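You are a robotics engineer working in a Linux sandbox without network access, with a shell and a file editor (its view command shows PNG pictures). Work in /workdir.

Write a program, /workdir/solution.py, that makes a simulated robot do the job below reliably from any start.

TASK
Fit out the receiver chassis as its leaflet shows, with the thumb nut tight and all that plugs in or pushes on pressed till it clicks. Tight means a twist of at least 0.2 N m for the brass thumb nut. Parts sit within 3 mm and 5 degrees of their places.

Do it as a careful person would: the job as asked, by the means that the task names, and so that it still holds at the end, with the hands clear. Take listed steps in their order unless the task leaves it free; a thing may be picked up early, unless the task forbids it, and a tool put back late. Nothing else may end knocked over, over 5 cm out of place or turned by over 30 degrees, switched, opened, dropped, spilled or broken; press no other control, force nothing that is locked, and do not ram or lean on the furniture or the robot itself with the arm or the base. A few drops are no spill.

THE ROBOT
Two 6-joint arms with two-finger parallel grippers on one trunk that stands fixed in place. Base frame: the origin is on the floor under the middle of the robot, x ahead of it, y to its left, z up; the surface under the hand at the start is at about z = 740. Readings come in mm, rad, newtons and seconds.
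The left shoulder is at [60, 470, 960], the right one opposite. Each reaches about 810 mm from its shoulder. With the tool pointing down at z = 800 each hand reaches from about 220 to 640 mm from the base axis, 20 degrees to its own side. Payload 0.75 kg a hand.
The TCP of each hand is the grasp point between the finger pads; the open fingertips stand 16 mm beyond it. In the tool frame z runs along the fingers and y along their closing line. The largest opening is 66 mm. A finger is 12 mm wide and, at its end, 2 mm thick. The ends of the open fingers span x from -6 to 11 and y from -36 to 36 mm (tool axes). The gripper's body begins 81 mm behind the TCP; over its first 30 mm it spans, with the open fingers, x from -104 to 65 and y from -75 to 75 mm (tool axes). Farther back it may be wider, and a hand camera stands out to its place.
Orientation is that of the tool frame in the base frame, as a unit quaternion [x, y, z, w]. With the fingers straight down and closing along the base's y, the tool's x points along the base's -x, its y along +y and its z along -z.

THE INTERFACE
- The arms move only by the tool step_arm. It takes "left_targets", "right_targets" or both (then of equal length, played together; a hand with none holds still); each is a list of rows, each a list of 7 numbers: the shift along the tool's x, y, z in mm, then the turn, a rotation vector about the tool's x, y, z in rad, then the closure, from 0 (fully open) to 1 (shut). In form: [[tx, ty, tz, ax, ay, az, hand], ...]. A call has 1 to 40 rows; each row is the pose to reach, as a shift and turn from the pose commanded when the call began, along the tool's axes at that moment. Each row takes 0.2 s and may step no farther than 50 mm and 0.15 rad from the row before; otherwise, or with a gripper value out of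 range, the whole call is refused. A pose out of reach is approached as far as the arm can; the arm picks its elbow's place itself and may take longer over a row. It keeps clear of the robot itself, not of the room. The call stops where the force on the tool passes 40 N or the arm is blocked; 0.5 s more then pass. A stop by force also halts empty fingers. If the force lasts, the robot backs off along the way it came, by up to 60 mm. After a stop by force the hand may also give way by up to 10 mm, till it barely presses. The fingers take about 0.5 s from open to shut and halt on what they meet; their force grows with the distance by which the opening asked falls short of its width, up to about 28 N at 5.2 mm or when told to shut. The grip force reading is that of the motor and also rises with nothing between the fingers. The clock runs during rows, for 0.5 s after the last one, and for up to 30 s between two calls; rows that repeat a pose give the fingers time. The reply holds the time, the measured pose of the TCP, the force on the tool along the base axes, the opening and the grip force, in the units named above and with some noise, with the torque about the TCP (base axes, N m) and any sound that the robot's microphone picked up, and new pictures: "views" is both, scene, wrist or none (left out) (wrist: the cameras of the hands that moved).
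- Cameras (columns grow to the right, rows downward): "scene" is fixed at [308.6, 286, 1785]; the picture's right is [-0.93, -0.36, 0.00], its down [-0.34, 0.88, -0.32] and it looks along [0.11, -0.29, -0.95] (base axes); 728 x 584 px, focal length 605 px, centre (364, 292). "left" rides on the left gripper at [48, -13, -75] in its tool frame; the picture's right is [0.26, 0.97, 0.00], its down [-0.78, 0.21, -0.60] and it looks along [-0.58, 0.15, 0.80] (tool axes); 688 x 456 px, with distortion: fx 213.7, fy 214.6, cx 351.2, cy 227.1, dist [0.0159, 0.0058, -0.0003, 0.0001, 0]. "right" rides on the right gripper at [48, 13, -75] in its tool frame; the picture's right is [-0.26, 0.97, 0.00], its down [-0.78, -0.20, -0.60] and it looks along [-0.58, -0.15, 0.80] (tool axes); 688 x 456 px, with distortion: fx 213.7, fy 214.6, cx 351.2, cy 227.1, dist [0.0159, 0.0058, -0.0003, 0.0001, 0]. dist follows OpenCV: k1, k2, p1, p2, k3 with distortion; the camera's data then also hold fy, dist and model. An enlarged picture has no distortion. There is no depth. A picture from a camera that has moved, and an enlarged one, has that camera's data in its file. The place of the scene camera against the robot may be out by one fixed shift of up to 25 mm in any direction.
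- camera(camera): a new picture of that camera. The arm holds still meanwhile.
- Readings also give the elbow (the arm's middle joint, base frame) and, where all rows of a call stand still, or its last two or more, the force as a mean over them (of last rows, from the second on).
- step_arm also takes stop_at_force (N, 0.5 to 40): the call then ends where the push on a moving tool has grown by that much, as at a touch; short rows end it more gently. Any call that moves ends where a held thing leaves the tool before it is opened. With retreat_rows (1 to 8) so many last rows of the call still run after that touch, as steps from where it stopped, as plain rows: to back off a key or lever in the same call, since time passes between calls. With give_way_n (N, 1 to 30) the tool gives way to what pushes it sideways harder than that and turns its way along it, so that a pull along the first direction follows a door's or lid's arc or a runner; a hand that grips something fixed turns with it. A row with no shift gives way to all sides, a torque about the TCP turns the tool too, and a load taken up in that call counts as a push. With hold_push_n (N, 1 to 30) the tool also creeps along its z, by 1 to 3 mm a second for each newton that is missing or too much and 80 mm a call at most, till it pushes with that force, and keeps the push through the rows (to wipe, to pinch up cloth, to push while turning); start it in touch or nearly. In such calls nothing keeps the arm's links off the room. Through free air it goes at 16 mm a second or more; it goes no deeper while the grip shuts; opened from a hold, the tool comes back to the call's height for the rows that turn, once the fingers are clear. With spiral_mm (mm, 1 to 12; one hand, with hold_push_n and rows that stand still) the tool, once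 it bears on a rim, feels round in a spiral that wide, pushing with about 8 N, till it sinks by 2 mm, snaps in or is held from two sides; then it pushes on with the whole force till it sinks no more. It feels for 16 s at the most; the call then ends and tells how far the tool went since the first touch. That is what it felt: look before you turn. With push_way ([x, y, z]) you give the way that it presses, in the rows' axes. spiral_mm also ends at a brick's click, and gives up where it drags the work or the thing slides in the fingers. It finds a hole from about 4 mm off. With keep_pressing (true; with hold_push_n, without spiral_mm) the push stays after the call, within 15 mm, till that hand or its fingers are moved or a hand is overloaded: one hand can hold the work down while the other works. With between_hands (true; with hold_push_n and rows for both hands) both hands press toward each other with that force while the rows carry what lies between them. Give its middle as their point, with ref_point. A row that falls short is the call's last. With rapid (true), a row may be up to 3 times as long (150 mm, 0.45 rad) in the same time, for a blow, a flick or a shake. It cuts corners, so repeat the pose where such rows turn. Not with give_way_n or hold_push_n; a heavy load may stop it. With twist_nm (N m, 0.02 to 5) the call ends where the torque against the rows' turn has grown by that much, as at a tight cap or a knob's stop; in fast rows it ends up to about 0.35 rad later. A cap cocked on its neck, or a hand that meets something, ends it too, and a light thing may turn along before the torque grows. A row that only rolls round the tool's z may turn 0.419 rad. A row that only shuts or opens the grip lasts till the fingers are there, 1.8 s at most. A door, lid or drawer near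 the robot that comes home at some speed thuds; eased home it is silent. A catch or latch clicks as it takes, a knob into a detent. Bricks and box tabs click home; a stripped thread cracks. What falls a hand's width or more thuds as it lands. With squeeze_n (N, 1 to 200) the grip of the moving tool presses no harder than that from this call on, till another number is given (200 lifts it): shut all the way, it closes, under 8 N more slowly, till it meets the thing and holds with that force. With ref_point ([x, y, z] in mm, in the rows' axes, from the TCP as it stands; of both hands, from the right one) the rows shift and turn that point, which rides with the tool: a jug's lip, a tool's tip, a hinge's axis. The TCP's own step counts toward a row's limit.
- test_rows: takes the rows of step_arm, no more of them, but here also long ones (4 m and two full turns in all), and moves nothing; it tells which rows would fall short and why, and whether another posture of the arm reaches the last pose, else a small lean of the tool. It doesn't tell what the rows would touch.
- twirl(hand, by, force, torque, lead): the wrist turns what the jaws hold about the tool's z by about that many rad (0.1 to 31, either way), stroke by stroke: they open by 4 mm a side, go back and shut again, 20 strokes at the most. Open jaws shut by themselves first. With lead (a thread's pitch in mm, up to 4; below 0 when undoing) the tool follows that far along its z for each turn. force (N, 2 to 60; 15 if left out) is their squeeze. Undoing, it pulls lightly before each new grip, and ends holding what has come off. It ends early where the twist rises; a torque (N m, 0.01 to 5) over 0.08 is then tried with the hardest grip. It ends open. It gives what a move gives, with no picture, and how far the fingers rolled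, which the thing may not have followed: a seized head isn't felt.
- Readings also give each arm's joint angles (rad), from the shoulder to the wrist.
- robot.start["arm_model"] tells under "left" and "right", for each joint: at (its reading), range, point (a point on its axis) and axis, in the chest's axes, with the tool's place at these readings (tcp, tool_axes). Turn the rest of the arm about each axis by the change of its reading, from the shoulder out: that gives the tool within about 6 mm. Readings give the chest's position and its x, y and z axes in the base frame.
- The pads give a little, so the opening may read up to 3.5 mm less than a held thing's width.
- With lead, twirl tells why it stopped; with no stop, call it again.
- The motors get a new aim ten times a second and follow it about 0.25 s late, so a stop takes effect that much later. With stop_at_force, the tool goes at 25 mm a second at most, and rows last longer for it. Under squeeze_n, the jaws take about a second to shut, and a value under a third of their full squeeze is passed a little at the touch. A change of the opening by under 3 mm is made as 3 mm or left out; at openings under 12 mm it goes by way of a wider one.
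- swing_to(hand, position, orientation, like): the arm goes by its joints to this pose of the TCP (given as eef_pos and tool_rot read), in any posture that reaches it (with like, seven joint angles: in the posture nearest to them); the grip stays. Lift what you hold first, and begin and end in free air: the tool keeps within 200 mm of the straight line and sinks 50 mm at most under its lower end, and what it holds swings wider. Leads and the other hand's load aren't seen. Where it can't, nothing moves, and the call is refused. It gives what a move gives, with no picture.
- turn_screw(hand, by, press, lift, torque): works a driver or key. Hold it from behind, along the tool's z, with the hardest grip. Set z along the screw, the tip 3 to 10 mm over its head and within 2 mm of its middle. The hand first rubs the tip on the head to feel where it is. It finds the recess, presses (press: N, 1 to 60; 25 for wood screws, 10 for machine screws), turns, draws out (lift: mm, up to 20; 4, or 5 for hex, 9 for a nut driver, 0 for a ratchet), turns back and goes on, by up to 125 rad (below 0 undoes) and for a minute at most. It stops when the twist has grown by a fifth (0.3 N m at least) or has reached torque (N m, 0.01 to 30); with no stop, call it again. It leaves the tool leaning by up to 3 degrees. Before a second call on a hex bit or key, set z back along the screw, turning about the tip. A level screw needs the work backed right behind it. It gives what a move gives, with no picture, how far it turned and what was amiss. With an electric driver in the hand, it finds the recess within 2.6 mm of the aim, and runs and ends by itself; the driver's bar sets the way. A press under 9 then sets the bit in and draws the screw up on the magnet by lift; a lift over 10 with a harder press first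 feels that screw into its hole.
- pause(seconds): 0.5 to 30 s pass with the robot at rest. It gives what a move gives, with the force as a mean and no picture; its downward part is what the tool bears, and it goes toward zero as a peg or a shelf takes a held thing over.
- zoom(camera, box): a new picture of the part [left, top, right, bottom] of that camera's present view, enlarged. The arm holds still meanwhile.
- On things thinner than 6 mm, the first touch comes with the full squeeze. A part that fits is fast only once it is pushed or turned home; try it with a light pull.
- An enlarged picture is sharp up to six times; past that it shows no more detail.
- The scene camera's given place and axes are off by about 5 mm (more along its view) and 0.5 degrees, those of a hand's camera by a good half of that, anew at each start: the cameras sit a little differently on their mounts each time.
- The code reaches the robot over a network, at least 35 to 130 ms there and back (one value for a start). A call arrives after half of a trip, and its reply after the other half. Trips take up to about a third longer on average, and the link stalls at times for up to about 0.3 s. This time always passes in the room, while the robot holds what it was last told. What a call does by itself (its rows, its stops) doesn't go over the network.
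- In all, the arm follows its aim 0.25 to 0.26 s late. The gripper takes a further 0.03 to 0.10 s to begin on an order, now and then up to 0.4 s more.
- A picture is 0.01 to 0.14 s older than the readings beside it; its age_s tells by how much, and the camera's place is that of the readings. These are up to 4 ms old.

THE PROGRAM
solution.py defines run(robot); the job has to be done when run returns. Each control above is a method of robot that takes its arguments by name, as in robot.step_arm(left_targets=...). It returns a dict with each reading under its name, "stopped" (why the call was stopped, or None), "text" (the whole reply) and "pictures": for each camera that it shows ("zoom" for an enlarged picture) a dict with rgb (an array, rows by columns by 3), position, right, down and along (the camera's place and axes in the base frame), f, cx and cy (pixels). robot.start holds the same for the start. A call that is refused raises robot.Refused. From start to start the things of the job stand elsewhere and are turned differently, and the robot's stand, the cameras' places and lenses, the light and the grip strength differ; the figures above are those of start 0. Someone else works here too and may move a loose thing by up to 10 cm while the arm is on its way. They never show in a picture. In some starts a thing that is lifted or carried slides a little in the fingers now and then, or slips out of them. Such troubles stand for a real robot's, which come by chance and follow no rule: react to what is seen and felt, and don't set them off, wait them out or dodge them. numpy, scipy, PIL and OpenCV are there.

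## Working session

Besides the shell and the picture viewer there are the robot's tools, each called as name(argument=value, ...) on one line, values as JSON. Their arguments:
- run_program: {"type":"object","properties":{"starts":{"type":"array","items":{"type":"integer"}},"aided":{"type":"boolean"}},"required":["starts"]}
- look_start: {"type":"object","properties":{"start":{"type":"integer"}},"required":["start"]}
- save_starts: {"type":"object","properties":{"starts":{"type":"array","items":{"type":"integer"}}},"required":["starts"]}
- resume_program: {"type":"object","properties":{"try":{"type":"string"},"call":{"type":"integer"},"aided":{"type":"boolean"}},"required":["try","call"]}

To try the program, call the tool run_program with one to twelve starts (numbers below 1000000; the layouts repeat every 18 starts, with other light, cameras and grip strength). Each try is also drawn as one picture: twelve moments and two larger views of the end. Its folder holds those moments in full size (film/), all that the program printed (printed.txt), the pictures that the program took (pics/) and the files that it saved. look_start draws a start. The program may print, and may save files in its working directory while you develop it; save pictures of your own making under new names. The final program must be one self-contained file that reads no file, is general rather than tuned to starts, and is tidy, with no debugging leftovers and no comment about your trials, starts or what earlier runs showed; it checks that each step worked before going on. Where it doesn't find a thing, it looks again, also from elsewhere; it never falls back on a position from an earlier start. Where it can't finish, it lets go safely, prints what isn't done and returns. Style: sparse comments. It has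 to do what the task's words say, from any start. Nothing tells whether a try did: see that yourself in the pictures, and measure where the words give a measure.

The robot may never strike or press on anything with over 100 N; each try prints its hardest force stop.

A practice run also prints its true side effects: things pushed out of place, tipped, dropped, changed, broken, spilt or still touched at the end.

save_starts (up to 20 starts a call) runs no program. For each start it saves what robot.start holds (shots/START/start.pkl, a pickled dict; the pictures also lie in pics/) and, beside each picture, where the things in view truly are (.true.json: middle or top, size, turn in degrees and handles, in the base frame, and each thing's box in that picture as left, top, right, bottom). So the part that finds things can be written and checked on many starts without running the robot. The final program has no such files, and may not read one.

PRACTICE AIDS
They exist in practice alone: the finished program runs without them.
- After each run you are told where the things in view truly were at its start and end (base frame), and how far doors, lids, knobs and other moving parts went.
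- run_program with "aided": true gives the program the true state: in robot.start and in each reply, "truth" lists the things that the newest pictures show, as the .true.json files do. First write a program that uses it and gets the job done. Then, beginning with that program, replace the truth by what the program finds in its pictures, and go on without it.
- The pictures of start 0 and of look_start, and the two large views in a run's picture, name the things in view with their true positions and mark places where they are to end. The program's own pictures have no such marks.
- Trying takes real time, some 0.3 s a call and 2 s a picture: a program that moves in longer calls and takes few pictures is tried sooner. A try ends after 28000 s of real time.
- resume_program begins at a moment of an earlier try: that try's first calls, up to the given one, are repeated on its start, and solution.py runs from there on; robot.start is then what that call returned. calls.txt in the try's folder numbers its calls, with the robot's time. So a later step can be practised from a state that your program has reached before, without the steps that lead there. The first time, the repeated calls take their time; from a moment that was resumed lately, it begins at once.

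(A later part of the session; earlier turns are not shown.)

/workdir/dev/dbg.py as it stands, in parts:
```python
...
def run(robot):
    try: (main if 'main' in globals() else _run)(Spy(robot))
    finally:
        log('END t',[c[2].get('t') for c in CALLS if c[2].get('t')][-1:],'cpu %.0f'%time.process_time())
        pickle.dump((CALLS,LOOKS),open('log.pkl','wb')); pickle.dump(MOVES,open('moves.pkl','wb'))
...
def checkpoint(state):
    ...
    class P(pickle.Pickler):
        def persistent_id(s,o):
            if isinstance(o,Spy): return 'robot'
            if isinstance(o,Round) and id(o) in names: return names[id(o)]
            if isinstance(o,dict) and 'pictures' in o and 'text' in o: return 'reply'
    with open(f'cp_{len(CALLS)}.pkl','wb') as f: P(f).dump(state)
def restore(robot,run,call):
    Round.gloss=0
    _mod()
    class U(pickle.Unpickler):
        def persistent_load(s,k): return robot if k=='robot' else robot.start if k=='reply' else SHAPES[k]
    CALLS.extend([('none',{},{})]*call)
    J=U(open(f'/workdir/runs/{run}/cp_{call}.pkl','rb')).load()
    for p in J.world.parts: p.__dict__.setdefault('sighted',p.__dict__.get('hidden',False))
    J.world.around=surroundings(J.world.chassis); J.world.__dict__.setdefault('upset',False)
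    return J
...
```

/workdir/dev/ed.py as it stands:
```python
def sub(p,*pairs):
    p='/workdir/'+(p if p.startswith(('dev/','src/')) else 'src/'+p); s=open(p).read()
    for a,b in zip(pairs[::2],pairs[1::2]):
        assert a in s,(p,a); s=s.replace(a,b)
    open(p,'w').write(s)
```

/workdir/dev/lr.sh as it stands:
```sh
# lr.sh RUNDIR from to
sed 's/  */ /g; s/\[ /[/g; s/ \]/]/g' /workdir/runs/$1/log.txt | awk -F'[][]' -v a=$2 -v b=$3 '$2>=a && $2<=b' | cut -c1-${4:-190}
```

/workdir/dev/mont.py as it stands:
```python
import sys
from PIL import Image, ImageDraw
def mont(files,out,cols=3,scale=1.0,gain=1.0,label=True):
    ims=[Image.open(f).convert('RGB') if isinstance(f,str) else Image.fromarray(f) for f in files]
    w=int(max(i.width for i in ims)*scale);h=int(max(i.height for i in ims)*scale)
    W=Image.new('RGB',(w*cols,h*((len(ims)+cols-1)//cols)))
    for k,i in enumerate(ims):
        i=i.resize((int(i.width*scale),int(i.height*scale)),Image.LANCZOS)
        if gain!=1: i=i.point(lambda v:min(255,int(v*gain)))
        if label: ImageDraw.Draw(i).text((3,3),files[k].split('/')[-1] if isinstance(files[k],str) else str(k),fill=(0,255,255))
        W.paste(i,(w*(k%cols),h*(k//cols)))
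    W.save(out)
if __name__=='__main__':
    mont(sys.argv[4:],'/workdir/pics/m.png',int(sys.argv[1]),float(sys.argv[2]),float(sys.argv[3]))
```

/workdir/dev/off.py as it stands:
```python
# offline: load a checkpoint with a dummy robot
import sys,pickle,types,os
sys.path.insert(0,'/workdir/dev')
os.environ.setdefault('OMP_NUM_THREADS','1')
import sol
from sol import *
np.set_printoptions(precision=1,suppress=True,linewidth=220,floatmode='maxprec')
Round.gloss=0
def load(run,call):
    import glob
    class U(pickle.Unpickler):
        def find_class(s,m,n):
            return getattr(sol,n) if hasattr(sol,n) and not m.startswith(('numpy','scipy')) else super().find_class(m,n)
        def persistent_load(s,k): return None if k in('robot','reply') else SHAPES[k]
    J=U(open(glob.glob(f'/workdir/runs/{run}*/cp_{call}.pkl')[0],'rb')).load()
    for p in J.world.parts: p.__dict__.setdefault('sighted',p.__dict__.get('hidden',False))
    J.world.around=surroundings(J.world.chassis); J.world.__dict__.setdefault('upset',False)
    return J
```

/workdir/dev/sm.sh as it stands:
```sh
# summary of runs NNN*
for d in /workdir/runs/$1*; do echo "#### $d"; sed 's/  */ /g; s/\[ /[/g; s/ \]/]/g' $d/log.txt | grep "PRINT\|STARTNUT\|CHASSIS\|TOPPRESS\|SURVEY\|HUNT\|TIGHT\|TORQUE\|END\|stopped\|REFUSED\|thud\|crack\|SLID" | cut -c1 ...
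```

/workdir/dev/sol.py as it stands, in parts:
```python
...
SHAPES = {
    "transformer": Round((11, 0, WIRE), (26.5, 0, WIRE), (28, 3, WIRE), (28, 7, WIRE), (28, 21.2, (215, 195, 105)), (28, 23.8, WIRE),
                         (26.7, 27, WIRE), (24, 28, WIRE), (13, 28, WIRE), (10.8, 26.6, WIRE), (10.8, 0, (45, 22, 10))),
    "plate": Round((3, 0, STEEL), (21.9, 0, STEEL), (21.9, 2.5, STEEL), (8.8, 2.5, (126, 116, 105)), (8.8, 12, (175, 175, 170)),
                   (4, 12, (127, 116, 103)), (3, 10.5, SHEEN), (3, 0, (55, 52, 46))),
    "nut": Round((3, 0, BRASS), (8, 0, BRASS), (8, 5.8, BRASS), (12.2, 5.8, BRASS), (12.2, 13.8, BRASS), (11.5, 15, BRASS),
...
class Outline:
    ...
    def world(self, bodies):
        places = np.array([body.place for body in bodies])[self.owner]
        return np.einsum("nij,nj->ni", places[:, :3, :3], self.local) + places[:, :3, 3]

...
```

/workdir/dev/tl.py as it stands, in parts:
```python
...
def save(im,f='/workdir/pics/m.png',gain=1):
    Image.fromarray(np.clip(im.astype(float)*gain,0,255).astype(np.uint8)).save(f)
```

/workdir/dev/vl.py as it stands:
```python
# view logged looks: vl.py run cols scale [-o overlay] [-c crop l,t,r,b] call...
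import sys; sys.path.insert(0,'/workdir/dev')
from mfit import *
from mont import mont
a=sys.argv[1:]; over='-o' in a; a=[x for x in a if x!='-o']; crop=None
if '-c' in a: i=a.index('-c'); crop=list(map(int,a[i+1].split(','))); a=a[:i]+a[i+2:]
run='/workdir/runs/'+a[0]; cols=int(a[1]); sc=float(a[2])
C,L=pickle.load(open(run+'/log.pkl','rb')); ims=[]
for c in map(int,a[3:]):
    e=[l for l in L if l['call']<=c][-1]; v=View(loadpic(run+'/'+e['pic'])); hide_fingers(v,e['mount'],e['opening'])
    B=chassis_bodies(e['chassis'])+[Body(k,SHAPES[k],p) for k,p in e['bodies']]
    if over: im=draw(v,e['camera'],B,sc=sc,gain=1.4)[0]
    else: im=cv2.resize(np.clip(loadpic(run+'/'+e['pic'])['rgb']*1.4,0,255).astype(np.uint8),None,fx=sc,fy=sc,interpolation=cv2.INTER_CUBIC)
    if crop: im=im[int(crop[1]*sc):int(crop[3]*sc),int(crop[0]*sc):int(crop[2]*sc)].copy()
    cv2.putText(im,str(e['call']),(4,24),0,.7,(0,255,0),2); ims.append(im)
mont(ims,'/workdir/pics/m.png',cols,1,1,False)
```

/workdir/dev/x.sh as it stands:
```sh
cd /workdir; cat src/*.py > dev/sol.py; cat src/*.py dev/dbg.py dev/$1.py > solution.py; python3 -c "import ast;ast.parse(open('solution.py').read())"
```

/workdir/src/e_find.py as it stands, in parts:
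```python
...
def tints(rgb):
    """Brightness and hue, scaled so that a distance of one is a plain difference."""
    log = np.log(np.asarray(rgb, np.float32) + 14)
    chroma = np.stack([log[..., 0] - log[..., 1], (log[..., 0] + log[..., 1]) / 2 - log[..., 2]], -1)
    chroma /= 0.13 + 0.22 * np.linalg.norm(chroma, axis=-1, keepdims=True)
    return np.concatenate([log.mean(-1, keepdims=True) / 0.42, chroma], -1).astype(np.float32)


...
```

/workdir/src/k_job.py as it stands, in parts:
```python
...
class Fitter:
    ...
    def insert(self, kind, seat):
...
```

```bash
cd /workdir; python3 - <<'E'
import sys; sys.path.insert(0,'dev')
from ed import sub
sub('dev/dbg.py',"J.world.__dict__.setdefault('upset',False)","J.world.__dict__.setdefault('upset',False); J.world.__dict__.setdefault('first_tints',None)")
sub('dev/dbg.py',"            if isinstance(o,Spy): return 'robot'\n","            if isinstance(o,Spy): return 'robot'\n            if o is state.world.first_tints and o is not None:\n                if not os.path.exists('tints.npy'): np.save('tints.npy',o)\n                return 'tints'\n")
sub('dev/dbg.py',"robot.start if k=='reply' else SHAPES[k]","robot.start if k=='reply' else np.load(sorted(glob.glob(f'/workdir/runs/*_{run.split(chr(95))[1]}/tints.npy'))[-1]) if k=='tints' else SHAPES[k]")
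sub('dev/off.py',"None if k in('robot','reply')","None if k in('robot','reply','tints')")
E
cat dev/x.sh dev/full.py; sh dev/x.sh full; df -h /workdir | tail -1; du -sh runs
```

```text
cd /workdir; cat src/*.py > dev/sol.py; cat src/*.py dev/dbg.py dev/$1.py > solution.py; python3 -c "import ast;ast.parse(open('solution.py').read())"

/dev/vda        252G  8.1G   74G  10% /
6.5G	runs
```

run_program(starts=[51,52,53,54,55,56,57,58,59,60,61,62])

```text
start 51: the program ran to its end; ended at 1736 s after 875 calls; force stops 0; side effects: none; picture: runs/037_start51/film.png
truly, at the start (base frame, mm): ring transformer middle [355.0, 117.0, 754.0], turned -89.0 degrees; clamping plate middle [415.0, 306.0, 746.0], turned -103.0 degrees; brass thumb nut middle [461.0, 237.0, 747.0], turned -124.0 degrees; small black knob middle [406.0, -73.0, 749.0], turned -91.0 degrees; small black knob middle [329.0, -177.0, 749.0], turned -61.0 degrees; brown tuning knob middle [394.0, -298.0, 749.0], turned -85.0 degrees; cream voltage plug middle [521.0, 302.0, 758.0], turned -113.0 degrees; red coil middle [389.0, -150.0, 769.0], turned -71.0 degrees; yellow coil middle [570.0, -272.0, 769.0], turned 13.0 degrees; green coil middle [503.0, -210.0, 769.0], turned 5.0 degrees; copper coil can middle [578.0, -192.0, 775.0], turned 58.0 degrees; copper coil can middle [582.0, 339.0, 775.0], turned 111.0 degrees; big blue capacitor middle [581.0, 224.0, 778.0], turned 130.0 degrees; short clear tube middle [579.0, 280.0, 778.0], turned 169.0 degrees; short clear tube middle [655.0, -239.0, 778.0], turned -161.0 degrees; silver screening can middle [681.0, -153.0, 781.0], turned -102.0 degrees
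truly, at the end (base frame, mm): ring transformer middle [600.0, 136.0, 801.0], turned -100.0 degrees; clamping plate middle [600.0, 137.0, 821.0], turned -142.0 degrees; brass thumb nut middle [600.0, 137.0, 835.0], turned -61.0 degrees; small black knob middle [476.0, 1.0, 799.0], turned -91.0 degrees; small black knob middle [476.0, -51.0, 799.0], turned -44.0 degrees; brown tuning knob middle [477.0, -105.0, 799.0], turned -21.0 degrees; cream voltage plug middle [605.0, 71.0, 806.0], turned -149.0 degrees; red coil middle [476.0, 155.0, 817.0], turned -76.0 degrees; yellow coil middle [476.0, 107.0, 817.0], turned 37.0 degrees; green coil middle [477.0, 59.0, 817.0], turned 56.0 degrees; copper coil can middle [542.0, -56.0, 823.0], turned 61.0 degrees; copper coil can middle [541.0, 48.0, 823.0], turned 87.0 degrees; big blue capacitor middle [606.0, -45.0, 826.0], turned 163.0 degrees; short clear tube middle [542.0, -4.0, 826.0], turned 163.0 degrees; short clear tube middle [543.0, -108.0, 826.0], turned -135.0 degrees; silver screening can middle [542.0, -4.0, 828.0], turned -66.0 degrees

start 52: the program ran to its end; ended at 1615 s after 804 calls; force stops 0; side effects: none; picture: runs/037_start52/film.png
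truly, at the start (base frame, mm): ring transformer middle [349.0, 227.0, 754.0], turned -78.0 degrees; clamping plate middle [414.0, 337.0, 746.0], turned -82.0 degrees; brass thumb nut middle [420.0, 213.0, 747.0], turned -86.0 degrees; small black knob middle [349.0, -125.0, 749.0], turned -125.0 degrees; small black knob middle [454.0, -222.0, 749.0], turned -98.0 degrees; brown tuning knob middle [434.0, -281.0, 749.0], turned -93.0 degrees; cream voltage plug middle [471.0, 231.0, 758.0], turned -80.0 degrees; red coil middle [396.0, -193.0, 769.0], turned -27.0 degrees; yellow coil middle [585.0, -295.0, 769.0], turned 2.0 degrees; green coil middle [519.0, -245.0, 769.0], turned 26.0 degrees; copper coil can middle [576.0, -180.0, 775.0], turned 59.0 degrees; copper coil can middle [575.0, 297.0, 775.0], turned 104.0 degrees; big blue capacitor middle [587.0, 235.0, 778.0], turned 135.0 degrees; short clear tube middle [655.0, 223.0, 778.0], turned 171.0 degrees; short clear tube middle [647.0, -198.0, 778.0], turned 175.0 degrees; silver screening can middle [707.0, -184.0, 781.0], turned -87.0 degrees
truly, at the end (base frame, mm): ring transformer middle [599.0, 136.0, 801.0], turned -19.0 degrees; clamping plate middle [599.0, 137.0, 821.0], turned -137.0 degrees; brass thumb nut middle [599.0, 136.0, 835.0], turned -97.0 degrees; small black knob middle [475.0, 1.0, 799.0], turned -109.0 degrees; small black knob middle [476.0, -51.0, 799.0], turned -122.0 degrees; brown tuning knob middle [476.0, -105.0, 799.0], turned -120.0 degrees; cream voltage plug middle [604.0, 70.0, 806.0], turned -17.0 degrees; red coil middle [475.0, 155.0, 817.0], turned -29.0 degrees; yellow coil middle [476.0, 107.0, 817.0], turned 88.0 degrees; green coil middle [476.0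, 59.0, 817.0], turned 82.0 degrees; copper coil can middle [542.0, -56.0, 823.0], turned 69.0 degrees; copper coil can middle [540.0, 48.0, 823.0], turned 82.0 degrees; big blue capacitor middle [606.0, -46.0, 826.0], turned 168.0 degrees; short clear tube middle [541.0, -4.0, 826.0], turned 151.0 degrees; short clear tube middle [542.0, -108.0, 826.0], turned -174.0 degrees; silver screening can middle [541.0, -4.0, 828.0], turned -34.0 degrees

start 53: the program ran to its end; ended at 1692 s after 807 calls; force stops 0; side effects: none; picture: runs/037_start53/film.png
truly, at the start (base frame, mm): ring transformer middle [323.0, 139.0, 754.0], turned -73.0 degrees; clamping plate middle [405.0, 333.0, 746.0], turned -106.0 degrees; brass thumb nut middle [512.0, 258.0, 747.0], turned -83.0 degrees; small black knob middle [318.0, -110.0, 749.0], turned -75.0 degrees; small black knob middle [457.0, -287.0, 749.0], turned -103.0 degrees; brown tuning knob middle [520.0, -191.0, 749.0], turned -98.0 degrees; cream voltage plug middle [484.0, 322.0, 758.0], turned -54.0 degrees; red coil middle [399.0, -113.0, 769.0], turned -39.0 degrees; yellow coil middle [582.0, -262.0, 769.0], turned -24.0 degrees; green coil middle [507.0, -300.0, 769.0], turned 15.0 degrees; copper coil can middle [581.0, -177.0, 775.0], turned 60.0 degrees; copper coil can middle [453.0, 231.0, 775.0], turned 56.0 degrees; big blue capacitor middle [572.0, 245.0, 778.0], turned 136.0 degrees; short clear tube middle [663.0, 253.0, 778.0], turned -170.0 degrees; short clear tube middle [638.0, -262.0, 778.0], turned -161.0 degrees; silver screening can middle [708.0, -158.0, 781.0], turned -97.0 degrees
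truly, at the end (base frame, mm): ring transformer middle [602.0, 135.0, 801.0], turned -7.0 degrees; clamping plate middle [602.0, 135.0, 821.0], turned -156.0 degrees; brass thumb nut middle [602.0, 135.0, 835.0], turned -4.0 degrees; small black knob middle [476.0, 1.0, 799.0], turned -59.0 degrees; small black knob middle [476.0, -51.0, 799.0], turned -40.0 degrees; brown tuning knob middle [477.0, -105.0, 799.0], turned -88.0 degrees; cream voltage plug middle [606.0, 69.0, 806.0], turned -82.0 degrees; red coil middle [478.0, 155.0, 817.0], turned -37.0 degrees; yellow coil middle [478.0, 107.0, 817.0], turned 61.0 degrees; green coil middle [478.0, 59.0, 817.0], turned 7.0 degrees; copper coil can middle [542.0, -57.0, 823.0], turned 73.0 degrees; copper coil can middle [542.0, 47.0, 823.0], turned 83.0 degrees; big blue capacitor middle [606.0, -47.0, 826.0], turned 157.0 degrees; short clear tube middle [542.0, -5.0, 826.0], turned 154.0 degrees; short clear tube middle [543.0, -109.0, 826.0], turned -145.0 degrees; silver screening can middle [542.0, -5.0, 828.0], turned -59.0 degrees

start 54: the program ran to its end; ended at 1666 s after 774 calls; force stops 0; side effects: none; picture: runs/037_start54/film.png
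truly, at the start (base frame, mm): ring transformer middle [380.0, 247.0, 754.0], turned -77.0 degrees; clamping plate middle [360.0, 328.0, 746.0], turned -119.0 degrees; brass thumb nut middle [405.0, 131.0, 747.0], turned -73.0 degrees; small black knob middle [395.0, -87.0, 749.0], turned -129.0 degrees; small black knob middle [368.0, -219.0, 749.0], turned -116.0 degrees; brown tuning knob middle [398.0, -280.0, 749.0], turned -107.0 degrees; cream voltage plug middle [450.0, 277.0, 758.0], turned -56.0 degrees; red coil middle [518.0, -191.0, 769.0], turned -52.0 degrees; yellow coil middle [577.0, -275.0, 769.0], turned -33.0 degrees; green coil middle [496.0, -270.0, 769.0], turned 38.0 degrees; copper coil can middle [577.0, -201.0, 775.0], turned 66.0 degrees; copper coil can middle [586.0, 350.0, 775.0], turned 85.0 degrees; big blue capacitor middle [577.0, 241.0, 778.0], turned 127.0 degrees; short clear tube middle [642.0, 248.0, 778.0], turned 169.0 degrees; short clear tube middle [644.0, -218.0, 778.0], turned -155.0 degrees; silver screening can middle [704.0, -206.0, 781.0], turned -94.0 degrees
truly, at the end (base frame, mm): ring transformer middle [603.0, 136.0, 801.0], turned -113.0 degrees; clamping plate middle [602.0, 136.0, 821.0], turned -170.0 degrees; brass thumb nut middle [602.0, 137.0, 835.0], turned -87.0 degrees; small black knob middle [477.0, 2.0, 799.0], turned -117.0 degrees; small black knob middle [477.0, -50.0, 799.0], turned -149.0 degrees; brown tuning knob middle [478.0, -104.0, 799.0], turned -96.0 degrees; cream voltage plug middle [606.0, 71.0, 806.0], turned -4.0 degrees; red coil middle [478.0, 156.0, 817.0], turned -4.0 degrees; yellow coil middle [478.0, 108.0, 817.0], turned 49.0 degrees; green coil middle [478.0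, 60.0, 817.0], turned 103.0 degrees; copper coil can middle [543.0, -56.0, 823.0], turned 79.0 degrees; copper coil can middle [543.0, 48.0, 823.0], turned 60.0 degrees; big blue capacitor middle [607.0, -45.0, 826.0], turned 108.0 degrees; short clear tube middle [543.0, -4.0, 826.0], turned 125.0 degrees; short clear tube middle [544.0, -108.0, 826.0], turned -142.0 degrees; silver screening can middle [543.0, -4.0, 828.0], turned -49.0 degrees

start 55: the program ran to its end; ended at 1608 s after 728 calls; force stops 0; side effects: none; picture: runs/037_start55/film.png
truly, at the start (base frame, mm): ring transformer middle [395.0, 244.0, 754.0], turned -64.0 degrees; clamping plate middle [386.0, 346.0, 746.0], turned -72.0 degrees; brass thumb nut middle [467.0, 226.0, 747.0], turned -104.0 degrees; small black knob middle [314.0, -53.0, 749.0], turned -127.0 degrees; small black knob middle [502.0, -245.0, 749.0], turned -77.0 degrees; brown tuning knob middle [358.0, -212.0, 749.0], turned -77.0 degrees; cream voltage plug middle [496.0, 349.0, 758.0], turned -101.0 degrees; red coil middle [506.0, -179.0, 769.0], turned -52.0 degrees; yellow coil middle [575.0, -244.0, 769.0], turned -16.0 degrees; green coil middle [391.0, -153.0, 769.0], turned 47.0 degrees; copper coil can middle [576.0, -179.0, 775.0], turned 55.0 degrees; copper coil can middle [562.0, 310.0, 775.0], turned 92.0 degrees; big blue capacitor middle [578.0, 238.0, 778.0], turned 132.0 degrees; short clear tube middle [671.0, 271.0, 778.0], turned 146.0 degrees; short clear tube middle [635.0, -294.0, 778.0], turned -179.0 degrees; silver screening can middle [692.0, -111.0, 781.0], turned -66.0 degrees
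truly, at the end (base frame, mm): ring transformer middle [605.0, 134.0, 801.0], turned -21.0 degrees; clamping plate middle [604.0, 135.0, 821.0], turned -114.0 degrees; brass thumb nut middle [604.0, 134.0, 835.0], turned -65.0 degrees; small black knob middle [478.0, 1.0, 799.0], turned -112.0 degrees; small black knob middle [477.0, -51.0, 799.0], turned -61.0 degrees; brown tuning knob middle [477.0, -105.0, 799.0], turned -102.0 degrees; cream voltage plug middle [608.0, 68.0, 806.0], turned -131.0 degrees; red coil middle [480.0, 155.0, 817.0], turned -7.0 degrees; yellow coil middle [480.0, 107.0, 817.0], turned 65.0 degrees; green coil middle [480.0, 59.0, 817.0], turned 25.0 degrees; copper coil can middle [543.0, -58.0, 823.0], turned 66.0 degrees; copper coil can middle [544.0, 46.0, 823.0], turned 67.0 degrees; big blue capacitor middle [608.0, -48.0, 826.0], turned 103.0 degrees; short clear tube middle [544.0, -6.0, 826.0], turned 110.0 degrees; short clear tube middle [543.0, -110.0, 826.0], turned -161.0 degrees; silver screening can middle [544.0, -6.0, 828.0], turned -32.0 degrees

start 56: the program ran to its end; ended at 1558 s after 741 calls; force stops 0; side effects: none; picture: runs/037_start56/film.png
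truly, at the start (base frame, mm): ring transformer middle [379.0, 222.0, 754.0], turned -90.0 degrees; clamping plate middle [390.0, 339.0, 746.0], turned -98.0 degrees; brass thumb nut middle [473.0, 234.0, 747.0], turned -116.0 degrees; small black knob middle [327.0, -84.0, 749.0], turned -126.0 degrees; small black knob middle [431.0, -214.0, 749.0], turned -107.0 degrees; brown tuning knob middle [363.0, -271.0, 749.0], turned -125.0 degrees; cream voltage plug middle [487.0, 315.0, 758.0], turned -108.0 degrees; red coil middle [501.0, -194.0, 769.0], turned -60.0 degrees; yellow coil middle [622.0, -298.0, 769.0], turned -39.0 degrees; green coil middle [531.0, -268.0, 769.0], turned 24.0 degrees; copper coil can middle [581.0, -190.0, 775.0], turned 62.0 degrees; copper coil can middle [584.0, 313.0, 775.0], turned 87.0 degrees; big blue capacitor middle [584.0, 224.0, 778.0], turned 133.0 degrees; short clear tube middle [643.0, 264.0, 778.0], turned 173.0 degrees; short clear tube middle [641.0, -227.0, 778.0], turned 175.0 degrees; silver screening can middle [695.0, -204.0, 781.0], turned -92.0 degrees
truly, at the end (base frame, mm): ring transformer middle [603.0, 135.0, 801.0], turned -35.0 degrees; clamping plate middle [603.0, 135.0, 821.0], turned -144.0 degrees; brass thumb nut middle [604.0, 135.0, 835.0], turned -53.0 degrees; small black knob middle [477.0, 1.0, 799.0], turned -111.0 degrees; small black knob middle [477.0, -51.0, 799.0], turned -58.0 degrees; brown tuning knob middle [477.0, -105.0, 799.0], turned -65.0 degrees; cream voltage plug middle [607.0, 69.0, 806.0], turned -63.0 degrees; red coil middle [480.0, 155.0, 817.0], turned 6.0 degrees; yellow coil middle [480.0, 107.0, 817.0], turned 47.0 degrees; green coil middle [479.0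, 59.0, 817.0], turned 83.0 degrees; copper coil can middle [543.0, -57.0, 823.0], turned 86.0 degrees; copper coil can middle [543.0, 47.0, 823.0], turned 93.0 degrees; big blue capacitor middle [607.0, -47.0, 826.0], turned 153.0 degrees; short clear tube middle [543.0, -5.0, 826.0], turned 149.0 degrees; short clear tube middle [543.0, -109.0, 826.0], turned -172.0 degrees; silver screening can middle [543.0, -5.0, 828.0], turned -43.0 degrees

start 57: the program ran to its end; ended at 1581 s after 744 calls; force stops 0; side effects: none; picture: runs/037_start57/film.png
truly, at the start (base frame, mm): ring transformer middle [339.0, 175.0, 754.0], turned -79.0 degrees; clamping plate middle [371.0, 306.0, 746.0], turned -85.0 degrees; brass thumb nut middle [496.0, 241.0, 747.0], turned -98.0 degrees; small black knob middle [353.0, -73.0, 749.0], turned -76.0 degrees; small black knob middle [444.0, -255.0, 749.0], turned -106.0 degrees; brown tuning knob middle [366.0, -167.0, 749.0], turned -105.0 degrees; cream voltage plug middle [509.0, 294.0, 758.0], turned -94.0 degrees; red coil middle [506.0, -191.0, 769.0], turned -58.0 degrees; yellow coil middle [561.0, -308.0, 769.0], turned -3.0 degrees; green coil middle [501.0, -287.0, 769.0], turned 27.0 degrees; copper coil can middle [582.0, -198.0, 775.0], turned 50.0 degrees; copper coil can middle [574.0, 315.0, 775.0], turned 106.0 degrees; big blue capacitor middle [579.0, 247.0, 778.0], turned 120.0 degrees; short clear tube middle [676.0, 160.0, 778.0], turned 165.0 degrees; short clear tube middle [632.0, -271.0, 778.0], turned -160.0 degrees; silver screening can middle [693.0, -88.0, 781.0], turned -118.0 degrees
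truly, at the end (base frame, mm): ring transformer middle [603.0, 136.0, 801.0], turned -106.0 degrees; clamping plate middle [603.0, 135.0, 821.0], turned -120.0 degrees; brass thumb nut middle [604.0, 135.0, 835.0], turned -17.0 degrees; small black knob middle [477.0, 1.0, 799.0], turned -74.0 degrees; small black knob middle [477.0, -51.0, 799.0], turned -90.0 degrees; brown tuning knob middle [477.0, -105.0, 799.0], turned -93.0 degrees; cream voltage plug middle [607.0, 69.0, 806.0], turned -128.0 degrees; red coil middle [480.0, 155.0, 817.0], turned -11.0 degrees; yellow coil middle [480.0, 107.0, 817.0], turned 82.0 degrees; green coil middle [479.0, 59.0, 817.0], turned 24.0 degrees; copper coil can middle [543.0, -57.0, 823.0], turned 64.0 degrees; copper coil can middle [543.0, 47.0, 823.0], turned 72.0 degrees; big blue capacitor middle [607.0, -47.0, 826.0], turned 90.0 degrees; short clear tube middle [543.0, -5.0, 826.0], turned 158.0 degrees; short clear tube middle [543.0, -109.0, 826.0], turned -141.0 degrees; silver screening can middle [543.0, -5.0, 828.0], turned -94.0 degrees
green coil: the green coil isn't where it was

start 58: the program ran to its end; ended at 1672 s after 776 calls; force stops 0; side effects: none; picture: runs/037_start58/film.png
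truly, at the start (base frame, mm): ring transformer middle [414.0, 248.0, 754.0], turned -88.0 degrees; clamping plate middle [434.0, 356.0, 746.0], turned -67.0 degrees; brass thumb nut middle [400.0, 173.0, 747.0], turned -125.0 degrees; small black knob middle [397.0, -80.0, 749.0], turned -63.0 degrees; small black knob middle [424.0, -175.0, 749.0], turned -59.0 degrees; brown tuning knob middle [334.0, -184.0, 749.0], turned -62.0 degrees; cream voltage plug middle [503.0, 349.0, 758.0], turned -71.0 degrees; red coil middle [513.0, -186.0, 769.0], turned -47.0 degrees; yellow coil middle [572.0, -256.0, 769.0], turned -24.0 degrees; green coil middle [510.0, -260.0, 769.0], turned 31.0 degrees; copper coil can middle [578.0, -192.0, 775.0], turned 58.0 degrees; copper coil can middle [565.0, 350.0, 775.0], turned 103.0 degrees; big blue capacitor middle [588.0, 234.0, 778.0], turned 138.0 degrees; short clear tube middle [641.0, 229.0, 778.0], turned 179.0 degrees; short clear tube middle [657.0, -224.0, 778.0], turned 178.0 degrees; silver screening can middle [710.0, -192.0, 781.0], turned -90.0 degrees
truly, at the end (base frame, mm): ring transformer middle [603.0, 135.0, 801.0], turned -34.0 degrees; clamping plate middle [603.0, 136.0, 821.0], turned -115.0 degrees; brass thumb nut middle [603.0, 135.0, 835.0], turned -141.0 degrees; small black knob middle [477.0, 1.0, 799.0], turned -53.0 degrees; small black knob middle [477.0, -51.0, 799.0], turned -24.0 degrees; brown tuning knob middle [477.0, -105.0, 799.0], turned -48.0 degrees; cream voltage plug middle [607.0, 69.0, 806.0], turned -101.0 degrees; red coil middle [479.0, 155.0, 817.0], turned 1.0 degrees; yellow coil middle [479.0, 107.0, 817.0], turned 59.0 degrees; green coil middle [479.0,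 59.0, 817.0], turned 28.0 degrees; copper coil can middle [543.0, -57.0, 823.0], turned 72.0 degrees; copper coil can middle [543.0, 47.0, 823.0], turned 41.0 degrees; big blue capacitor middle [607.0, -47.0, 826.0], turned 131.0 degrees; short clear tube middle [543.0, -5.0, 826.0], turned 149.0 degrees; short clear tube middle [543.0, -109.0, 826.0], turned -165.0 degrees; silver screening can middle [543.0, -5.0, 828.0], turned -36.0 degrees
plate: the arm was stopped in row 6 (left hand): the held thing left the tool; the commanded pose is now the measured one

start 59: the program ran to its end; ended at 1633 s after 773 calls; force stops 0; side effects: none; picture: runs/037_start59/film.png
truly, at the start (base frame, mm): ring transformer middle [329.0, 143.0, 754.0], turned -69.0 degrees; clamping plate middle [338.0, 225.0, 746.0], turned -107.0 degrees; brass thumb nut middle [541.0, 253.0, 747.0], turned -128.0 degrees; small black knob middle [476.0, -194.0, 749.0], turned -83.0 degrees; small black knob middle [336.0, -154.0, 749.0], turned -59.0 degrees; brown tuning knob middle [395.0, -292.0, 749.0], turned -67.0 degrees; cream voltage plug middle [478.0, 292.0, 758.0], turned -92.0 degrees; red coil middle [391.0, -184.0, 769.0], turned -51.0 degrees; yellow coil middle [586.0, -298.0, 769.0], turned -26.0 degrees; green coil middle [526.0, -277.0, 769.0], turned 1.0 degrees; copper coil can middle [578.0, -192.0, 775.0], turned 58.0 degrees; copper coil can middle [567.0, 351.0, 775.0], turned 76.0 degrees; big blue capacitor middle [454.0, 237.0, 778.0], turned 112.0 degrees; short clear tube middle [689.0, 174.0, 778.0], turned 151.0 degrees; short clear tube middle [654.0, -277.0, 778.0], turned -151.0 degrees; silver screening can middle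 [690.0, -119.0, 781.0], turned -82.0 degrees
truly, at the end (base frame, mm): ring transformer middle [604.0, 134.0, 801.0], turned -82.0 degrees; clamping plate middle [603.0, 135.0, 821.0], turned -138.0 degrees; brass thumb nut middle [603.0, 135.0, 835.0], turned -110.0 degrees; small black knob middle [477.0, -51.0, 799.0], turned -71.0 degrees; small black knob middle [477.0, 1.0, 799.0], turned -42.0 degrees; brown tuning knob middle [477.0, -105.0, 799.0], turned -3.0 degrees; cream voltage plug middle [607.0, 69.0, 806.0], turned -44.0 degrees; red coil middle [479.0, 155.0, 817.0], turned 5.0 degrees; yellow coil middle [479.0, 107.0, 817.0], turned 62.0 degrees; green coil middle [479.0, 59.0, 817.0], turned 61.0 degrees; copper coil can middle [543.0, -57.0, 823.0], turned 71.0 degrees; copper coil can middle [543.0, 47.0, 823.0], turned 18.0 degrees; big blue capacitor middle [607.0, -47.0, 826.0], turned 82.0 degrees; short clear tube middle [543.0, -5.0, 826.0], turned 120.0 degrees; short clear tube middle [543.0, -109.0, 826.0], turned -131.0 degrees; silver screening can middle [543.0, -5.0, 828.0], turned -32.0 degrees
red coil: the red coil isn't where it was
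capacitor: the arm was stopped in row 5 (left hand): the held thing left the tool; the commanded pose is now the measured one

start 60: the program ran to its end; ended at 2359 s after 788 calls; force stops 0; side effects: none; picture: runs/037_start60/film.png
truly, at the start (base frame, mm): ring transformer middle [359.0, 171.0, 754.0], turned -63.0 degrees; clamping plate middle [367.0, 261.0, 746.0], turned -82.0 degrees; brass thumb nut middle [455.0, 251.0, 747.0], turned -71.0 degrees; small black knob middle [342.0, -76.0, 749.0], turned -71.0 degrees; small black knob middle [410.0, -125.0, 749.0], turned -106.0 degrees; brown tuning knob middle [337.0, -212.0, 749.0], turned -106.0 degrees; cream voltage plug middle [513.0, 310.0, 758.0], turned -94.0 degrees; red coil middle [507.0, -194.0, 769.0], turned -46.0 degrees; yellow coil middle [572.0, -274.0, 769.0], turned -25.0 degrees; green coil middle [521.0, -283.0, 769.0], turned -2.0 degrees; copper coil can middle [572.0, -191.0, 775.0], turned 70.0 degrees; copper coil can middle [576.0, 311.0, 775.0], turned 92.0 degrees; big blue capacitor middle [573.0, 245.0, 778.0], turned 134.0 degrees; short clear tube middle [631.0, 262.0, 778.0], turned -169.0 degrees; short clear tube middle [636.0, -261.0, 778.0], turned -156.0 degrees; silver screening can middle [710.0, -192.0, 781.0], turned -90.0 degrees
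truly, at the end (base frame, mm): ring transformer middle [602.0, 136.0, 801.0], turned -88.0 degrees; clamping plate middle [601.0, 136.0, 821.0], turned -110.0 degrees; brass thumb nut middle [602.0, 137.0, 835.0], turned -90.0 degrees; small black knob middle [477.0, -50.0, 799.0], turned -5.0 degrees; small black knob middle [477.0, 2.0, 799.0], turned -60.0 degrees; brown tuning knob middle [477.0, -104.0, 799.0], turned -138.0 degrees; cream voltage plug middle [606.0, 71.0, 806.0], turned -50.0 degrees; red coil middle [477.0, 156.0, 817.0], turned 1.0 degrees; yellow coil middle [478.0, 108.0, 817.0], turned 58.0 degrees; green coil middle [478.0, 60.0, 817.0], turned -4.0 degrees; copper coil can middle [543.0, -56.0, 823.0], turned 81.0 degrees; copper coil can middle [542.0, 48.0, 823.0], turned 68.0 degrees; big blue capacitor middle [607.0, -45.0, 826.0], turned 114.0 degrees; short clear tube middle [543.0, -4.0, 826.0], turned 166.0 degrees; short clear tube middle [543.0, -108.0, 826.0], turned -137.0 degrees; silver screening can middle [710.0, -192.0, 781.0], turned -90.0 degrees
black knob: the black knob isn't where it was
screen: the screen isn't where it was
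screen: the screen isn't where it was
screen: the screen isn't where it was
screen: the screen isn't where it was
screen: no hand gets at the screen or its place
screen: the screen isn't where it was
screen: the screen isn't where it was
Stopped: the screen can't be fitted. Not done: screen (EF1), screen (EF2), tall tube (EL3), yellow tube (AZ1), red tube (ECH3)

start 61: the program ran to its end; ended at 1560 s after 748 calls; force stops 0; side effects: none; picture: runs/037_start61/film.png
truly, at the start (base frame, mm): ring transformer middle [433.0, 241.0, 754.0], turned -100.0 degrees; clamping plate middle [345.0, 250.0, 746.0], turned -59.0 degrees; brass thumb nut middle [507.0, 247.0, 747.0], turned -116.0 degrees; small black knob middle [420.0, -183.0, 749.0], turned -128.0 degrees; small black knob middle [332.0, -133.0, 749.0], turned -125.0 degrees; brown tuning knob middle [352.0, -224.0, 749.0], turned -52.0 degrees; cream voltage plug middle [477.0, 318.0, 758.0], turned -111.0 degrees; red coil middle [391.0, -102.0, 769.0], turned -37.0 degrees; yellow coil middle [581.0, -256.0, 769.0], turned -17.0 degrees; green coil middle [507.0, -261.0, 769.0], turned 0.0 degrees; copper coil can middle [582.0, -192.0, 775.0], turned 63.0 degrees; copper coil can middle [586.0, 299.0, 775.0], turned 96.0 degrees; big blue capacitor middle [578.0, 238.0, 778.0], turned 132.0 degrees; short clear tube middle [643.0, 234.0, 778.0], turned 169.0 degrees; short clear tube middle [643.0, -262.0, 778.0], turned -152.0 degrees; silver screening can middle [696.0, -200.0, 781.0], turned -80.0 degrees
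truly, at the end (base frame, mm): ring transformer middle [604.0, 134.0, 801.0], turned -59.0 degrees; clamping plate middle [603.0, 136.0, 821.0], turned -96.0 degrees; brass thumb nut middle [603.0, 135.0, 835.0], turned -104.0 degrees; small black knob middle [477.0, -51.0, 799.0], turned -122.0 degrees; small black knob middle [477.0, 1.0, 799.0], turned -109.0 degrees; brown tuning knob middle [477.0, -105.0, 799.0], turned 0.0 degrees; cream voltage plug middle [607.0, 69.0, 806.0], turned -146.0 degrees; red coil middle [479.0, 155.0, 817.0], turned -15.0 degrees; yellow coil middle [479.0, 107.0, 817.0], turned 63.0 degrees; green coil middle [479.0, 59.0, 817.0], turned -5.0 degrees; copper coil can middle [543.0, -57.0, 823.0], turned 75.0 degrees; copper coil can middle [543.0, 47.0, 823.0], turned 73.0 degrees; big blue capacitor middle [607.0, -47.0, 826.0], turned -178.0 degrees; short clear tube middle [543.0, -5.0, 826.0], turned 137.0 degrees; short clear tube middle [543.0, -109.0, 826.0], turned -133.0 degrees; silver screening can middle [543.0, -5.0, 828.0], turned -37.0 degrees

start 62: the program ran to its end; ended at 1790 s after 847 calls; force stops 0; side effects: none; picture: runs/037_start62/film.png
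truly, at the start (base frame, mm): ring transformer middle [324.0, 50.0, 754.0], turned -111.0 degrees; clamping plate middle [381.0, 196.0, 746.0], turned -125.0 degrees; brass thumb nut middle [516.0, 118.0, 747.0], turned -107.0 degrees; small black knob middle [361.0, -192.0, 749.0], turned -95.0 degrees; small black knob middle [417.0, -333.0, 749.0], turned -53.0 degrees; brown tuning knob middle [317.0, -330.0, 749.0], turned -122.0 degrees; cream voltage plug middle [502.0, 211.0, 758.0], turned -105.0 degrees; red coil middle [508.0, -288.0, 769.0], turned -49.0 degrees; yellow coil middle [573.0, -379.0, 769.0], turned -23.0 degrees; green coil middle [484.0, -390.0, 769.0], turned -3.0 degrees; copper coil can middle [572.0, -294.0, 775.0], turned 61.0 degrees; copper coil can middle [580.0, 198.0, 775.0], turned 105.0 degrees; big blue capacitor middle [585.0, 136.0, 778.0], turned 135.0 degrees; short clear tube middle [703.0, 93.0, 778.0], turned -174.0 degrees; short clear tube middle [641.0, -365.0, 778.0], turned -134.0 degrees; silver screening can middle [694.0, -269.0, 781.0], turned -78.0 degrees
truly, at the end (base frame, mm): ring transformer middle [595.0, 40.0, 801.0], turned -31.0 degrees; clamping plate middle [595.0, 41.0, 821.0], turned -145.0 degrees; brass thumb nut middle [595.0, 41.0, 835.0], turned -74.0 degrees; small black knob middle [473.0, -98.0, 799.0], turned -94.0 degrees; small black knob middle [475.0, -150.0, 799.0], turned -29.0 degrees; brown tuning knob middle [477.0, -204.0, 799.0], turned -100.0 degrees; cream voltage plug middle [601.0, -25.0, 806.0], turned -127.0 degrees; red coil middle [470.0, 56.0, 817.0], turned 50.0 degrees; yellow coil middle [472.0, 8.0, 817.0], turned 35.0 degrees; green coil middle [473.0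, -40.0, 817.0], turned 79.0 degrees; copper coil can middle [541.0, -153.0, 823.0], turned 72.0 degrees; copper coil can middle [538.0, -49.0, 823.0], turned 115.0 degrees; big blue capacitor middle [605.0, -141.0, 826.0], turned 104.0 degrees; short clear tube middle [540.0, -101.0, 826.0], turned 156.0 degrees; short clear tube middle [543.0, -205.0, 826.0], turned -114.0 degrees; silver screening can middle [540.0, -101.0, 828.0], turned -36.0 degrees
nut: the arm was stopped in row 5 (left hand): the held thing left the tool; the commanded pose is now the measured one
```

```bash
cd /workdir; sh dev/sm.sh 037 120 | cut -c1-220 | head -60; sh dev/lr.sh 037_start60 560 800 220 | grep -E "SURVEY|=====|PRINT|HUNT|screen" | head -50
```

```text
#### /workdir/runs/037_start51
[12] SURVEY [553.5 22.5] 0.000 missing [] weak []
[221] TORQUE 9 12 2 10 5 9 6 7 6 6 9 6 3 0 2 4 4 3
[231] TORQUE 15 9 11 11 13 9
[243] TORQUE 8 11 5 8 7 9
[253] TORQUE 3 2 2 6 3 4
[263] TORQUE 10 9 11 9 7 11
[272] TORQUE 10 6 8 5 7 5
[283] TORQUE 6 5 5 8 9 10
[283] TIGHT 0.07 83 grip 23.4
[307] TORQUE 7 8 2 6 7 6 4 5 5 6 6 4 2 0 0 4 3 7
[316] TORQUE 19 20 26 25 21 16
[326] TORQUE 7 5 15 26 27 26
[337] TORQUE 31 26 31 32 31 13
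[337] TIGHT 0.28 51 grip 23.5
[605] look l ov 0.72 ch 0.67/158 d 0.4 1 CHASSIS [0.1 0. 11.9] | held 0.77/158 [0.2 0.1 0.1] [-22. 4.]
[718] TOPPRESS screen
[790] look r ov 0.63 ch 0.63/248 d 0.1 2 CHASSIS [-0.2 0.4 -2.4] | held 0.76/38 [-0.1 0.1 -0.2] [9. 6.]
[875] END t [1736.0] cpu 97
snaps 17 done 20
#### /workdir/runs/037_start52
[12] SURVEY [550.5 19.5] 0.000 missing [] weak []
[201] TORQUE 3 3 8 2 6 6 4 6 2 9 3 5 3 3 0 3 2 6
[211] TORQUE 10 9 6 8 5 9
[222] TORQUE 4 7 8 7 5 7
[233] TORQUE 8 5 4 4 5 7
[243] TORQUE 9 9 8 8 11 7
[252] TORQUE 7 10 15 13 19 6
[268] TORQUE 22 26 31 21 22 9
[278] TORQUE 16 20 23 31 31 12
[289] TORQUE 21 23 15 11 3 0
[299] TORQUE 19 21 33 30 25 5
[299] TIGHT 0.29 119 grip 28.0
[692] TOPPRESS screen
[804] END t [1615.0] cpu 101
snaps 17 done 20
#### /workdir/runs/037_start53
[12] SURVEY [546. 21.] 0.000 missing [] weak []
[211] TORQUE 0 3 3 2 4 5 5 8 1 5 3 3 1 0 6 2 4 3
[224] TORQUE 11 7 7 10 8 7
[235] TORQUE 10 10 7 10 13 13
[245] TORQUE 21 14 23 30 36 43
[256] TORQUE 28 22 14 5 2 12
[256] TIGHT 0.37 65 grip 32.8
[317] TOPPRESS black knob
[650] TOPPRESS screen
[703] TOPPRESS screen
[807] END t [1691.9] cpu 94
snaps 17 done 20
#### /workdir/runs/037_start54
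[12] SURVEY [549. 36.] -0.009 missing [] weak []
[218] TORQUE 10 6 7 5 2 3 7 7 3 5 6 0 3 4 4 3 3 8
[227] TORQUE 8 9 10 8 12 7
[236] TORQUE 8 8 5 6 9 13
[248] TORQUE 14 17 16 30 25 28
[258] TORQUE 22 22 22 -9 8 16
[269] TORQUE 21 36 37 42 51 45
[269] TIGHT 0.45 70 grip 33.5
[774] END t [1665.5] cpu 101
snaps 17 done 20
[582] ===== short tube EF1 left t30 +0 +0 c1 [634. 271.6 740.] [545.8 5.6 788.] 
[606] ===== short tube EF2 right t30 +0 +0 c0 [638.8 -250.8 740.] [546.6 -98.4 788.] 
[628] ===== screen EF1 right t50 -30 +30 c3 [712.8 -182.5 740.] [545.8 5.6 786.5] 
[629] look r ov 0.60 ch 0.00/0 d 0.3 2 | screen 0.67/96 d [0.7 0.2 0.]
[631] look r ov 0.51 ch 0.00/0 d 1.0 1 | screen 0.00/0 d [0. 0. 0.]
[631] PRINT screen: the screen isn't where it was
[644] SURVEY [545.3 35.5] 0.008 missing ['screen'] weak []
[657] HUNT 13 missing [] [('screen', np.float64(0.85), [713.0, -182.0])]
[657] ===== screen EF1 right t50 -30 +30 c3 [712.8 -182.5 740.] [545.5 5.5 786.5] 
[658] look r ov 0.57 ch 0.00/0 d 0.5 2 | screen 0.61/95 d [1. 0. 0.]
[660] look r ov 0.50 ch 0.00/0 d 0.6 0 | screen 0.00/0 d [0. 0. 0.]
[660] PRINT screen: the screen isn't where it was
[673] SURVEY [545.3 35.5] 0.008 missing ['screen'] weak []
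[686] HUNT 13 missing [] [('screen', np.float64(0.83), [713.0, -183.0])]
[686] ===== screen EF1 right t50 -30 +30 c3 [712.8 -182.6 740.] [545.5 5.5 786.5] 
[687] look r ov 0.57 ch 0.00/0 d 0.4 3 | screen 0.61/97 d [1. 0.1 0.]
[688] look r ov 0.49 ch 0.00/0 d 0.8 2 | screen 0.00/0 d [0. 0. 0.]
[688] PRINT screen: the screen isn't where it was
[701] SURVEY [545.3 35.5] 0.008 missing ['screen'] weak []
[714] HUNT 13 missing [] [('screen', np.float64(0.87), [713.0, -183.0])]
[714] ===== screen EF1 right t50 -30 +30 c3 [712.9 -182.5 740.] [545.5 5.5 786.5] 
[715] look r ov 0.60 ch 0.00/0 d 0.3 3 | screen 0.65/97 d [0.8 0. 0.]
[717] look r ov 0.54 ch 0.00/0 d 1.3 1 | screen 0.00/0 d [0. 0. 0.]
[717] PRINT screen: the screen isn't where it was
[730] SURVEY [545.3 35.5] 0.008 missing [] weak [('screen', 0.53, [826.0, 246.0, 760.0], [-0.9, -0.4, -0.0])]
[730] PRINT screen: no hand gets at the screen or its place
[740] SURVEY [545.3 35.5] 0.008 missing ['screen'] weak []
[753] HUNT 13 missing [] [('screen', np.float64(0.85), [713.0, -183.0])]
[753] ===== screen EF1 right t50 -30 +30 c3 [712.9 -182.5 740.] [545.5 5.5 786.5] 
[754] look r ov 0.58 ch 0.00/0 d 0.4 3 | screen 0.62/95 d [1. -0. 0.]
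[756] look r ov 0.49 ch 0.00/0 d 0.7 2 | screen 0.00/0 d [0. 0. 0.]
[756] PRINT screen: the screen isn't where it was
[769] SURVEY [545.3 35.5] 0.008 missing ['screen'] weak []
[782] HUNT 13 missing [] [('screen', np.float64(0.84), [713.0, -182.0])]
[782] ===== screen EF1 right t50 -30 +30 c3 [712.9 -182.4 740.] [545.5 5.5 786.5] 
[783] look r ov 0.56 ch 0.00/0 d 0.4 2 | screen 0.58/94 d [1. -0. 0.]
[785] look r ov 0.52 ch 0.00/0 d 0.7 0 | screen 0.00/0 d [0. 0. 0.]
[785] PRINT screen: the screen isn't where it was
[785] PRINT Stopped: the screen can't be fitted. Not done: screen (EF1), screen (EF2), tall tube (EL3), yellow tube (AZ1), red tube (ECH3)
```

```bash
cd /workdir; python3 dev/vl.py 037_start60 2 1.0 -o 629 631; for d in runs/037_*; do echo $d $(grep -c "DONE" $d/log.txt) $(grep -c "heard.*snap" $d/log.txt) $(grep TIGHT $d/log.txt | awk '{print $3}'); done; grep -h -A4 "===== screen" runs/037_*/log.txt | grep -E "=====|screen [01]" | sed 's/  */ /g' | cut -c1-130 | awk '/=====/{printf "\n%s %s %s %s %s:", $5,$6,$7,$8,$9} /look/{for(i=1;i<=NF;i++) if($i=="screen") printf " %s",$(i+1)}'
```

```text
runs/037_start51 20 17 0.07 0.28
runs/037_start52 20 17 0.29
runs/037_start53 20 17 0.37
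runs/037_start54 20 17 0.45
runs/037_start55 20 17 0.37
runs/037_start56 20 17 0.32
runs/037_start57 20 17 0.39
runs/037_start58 20 17 0.44
runs/037_start59 20 17 0.32
runs/037_start60 15 12 0.30
runs/037_start61 20 17 0.32
runs/037_start62 20 17 0.25

right t40 +0 +20 c1: 0.73/127 0.66/194
right t30 +0 +10 c0: 0.69/136 0.68/181
right t45 +0 +30 c2: 0.79/114 0.60/204
right t30 +0 +10 c0: 0.69/135 0.72/176
right t45 +0 +30 c2: 0.78/107 0.65/90
right t40 +0 +20 c1: 0.63/166 0.64/184
right t40 +0 +20 c1: 0.76/115 0.61/202
right t35 +0 +10 c1: 0.64/128 0.63/192
right t50 +10 +30 c3: 0.78/109 0.55/182
right t25 +0 +10 c1: 0.67/128 0.68/180
right t35 +0 +20 c1: 0.72/145 0.69/191
right t30 +0 +10 c0: 0.68/137 0.66/180
right t55 +10 +20 c5: 0.79/108 0.46/149
right t35 +0 +10 c1: 0.64/141 0.62/188
right t45 +0 +30 c2: 0.71/137 0.57/196
right t35 +0 +10 c1: 0.66/143 0.67/186
right t45 +0 +30 c2: 0.80/114 0.57/200
right t30 +0 +10 c1: 0.64/134 0.69/187
right t50 -30 +30 c3: 0.67/96 0.00/0
right t50 -30 +30 c3: 0.61/95 0.00/0
right t50 -30 +30 c3: 0.61/97 0.00/0
right t50 -30 +30 c3: 0.65/97 0.00/0
right t50 -30 +30 c3: 0.62/95 0.00/0
right t50 -30 +30 c3: 0.58/94 0.00/0
right t35 +0 +20 c1: 0.68/138 0.66/191
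right t30 +0 +10 c0: 0.61/136 0.70/190
right t30 +0 +20 c1: 0.60/131 0.61/185
right t40 +0 +30 c1: 0.67/121 0.58/199
```

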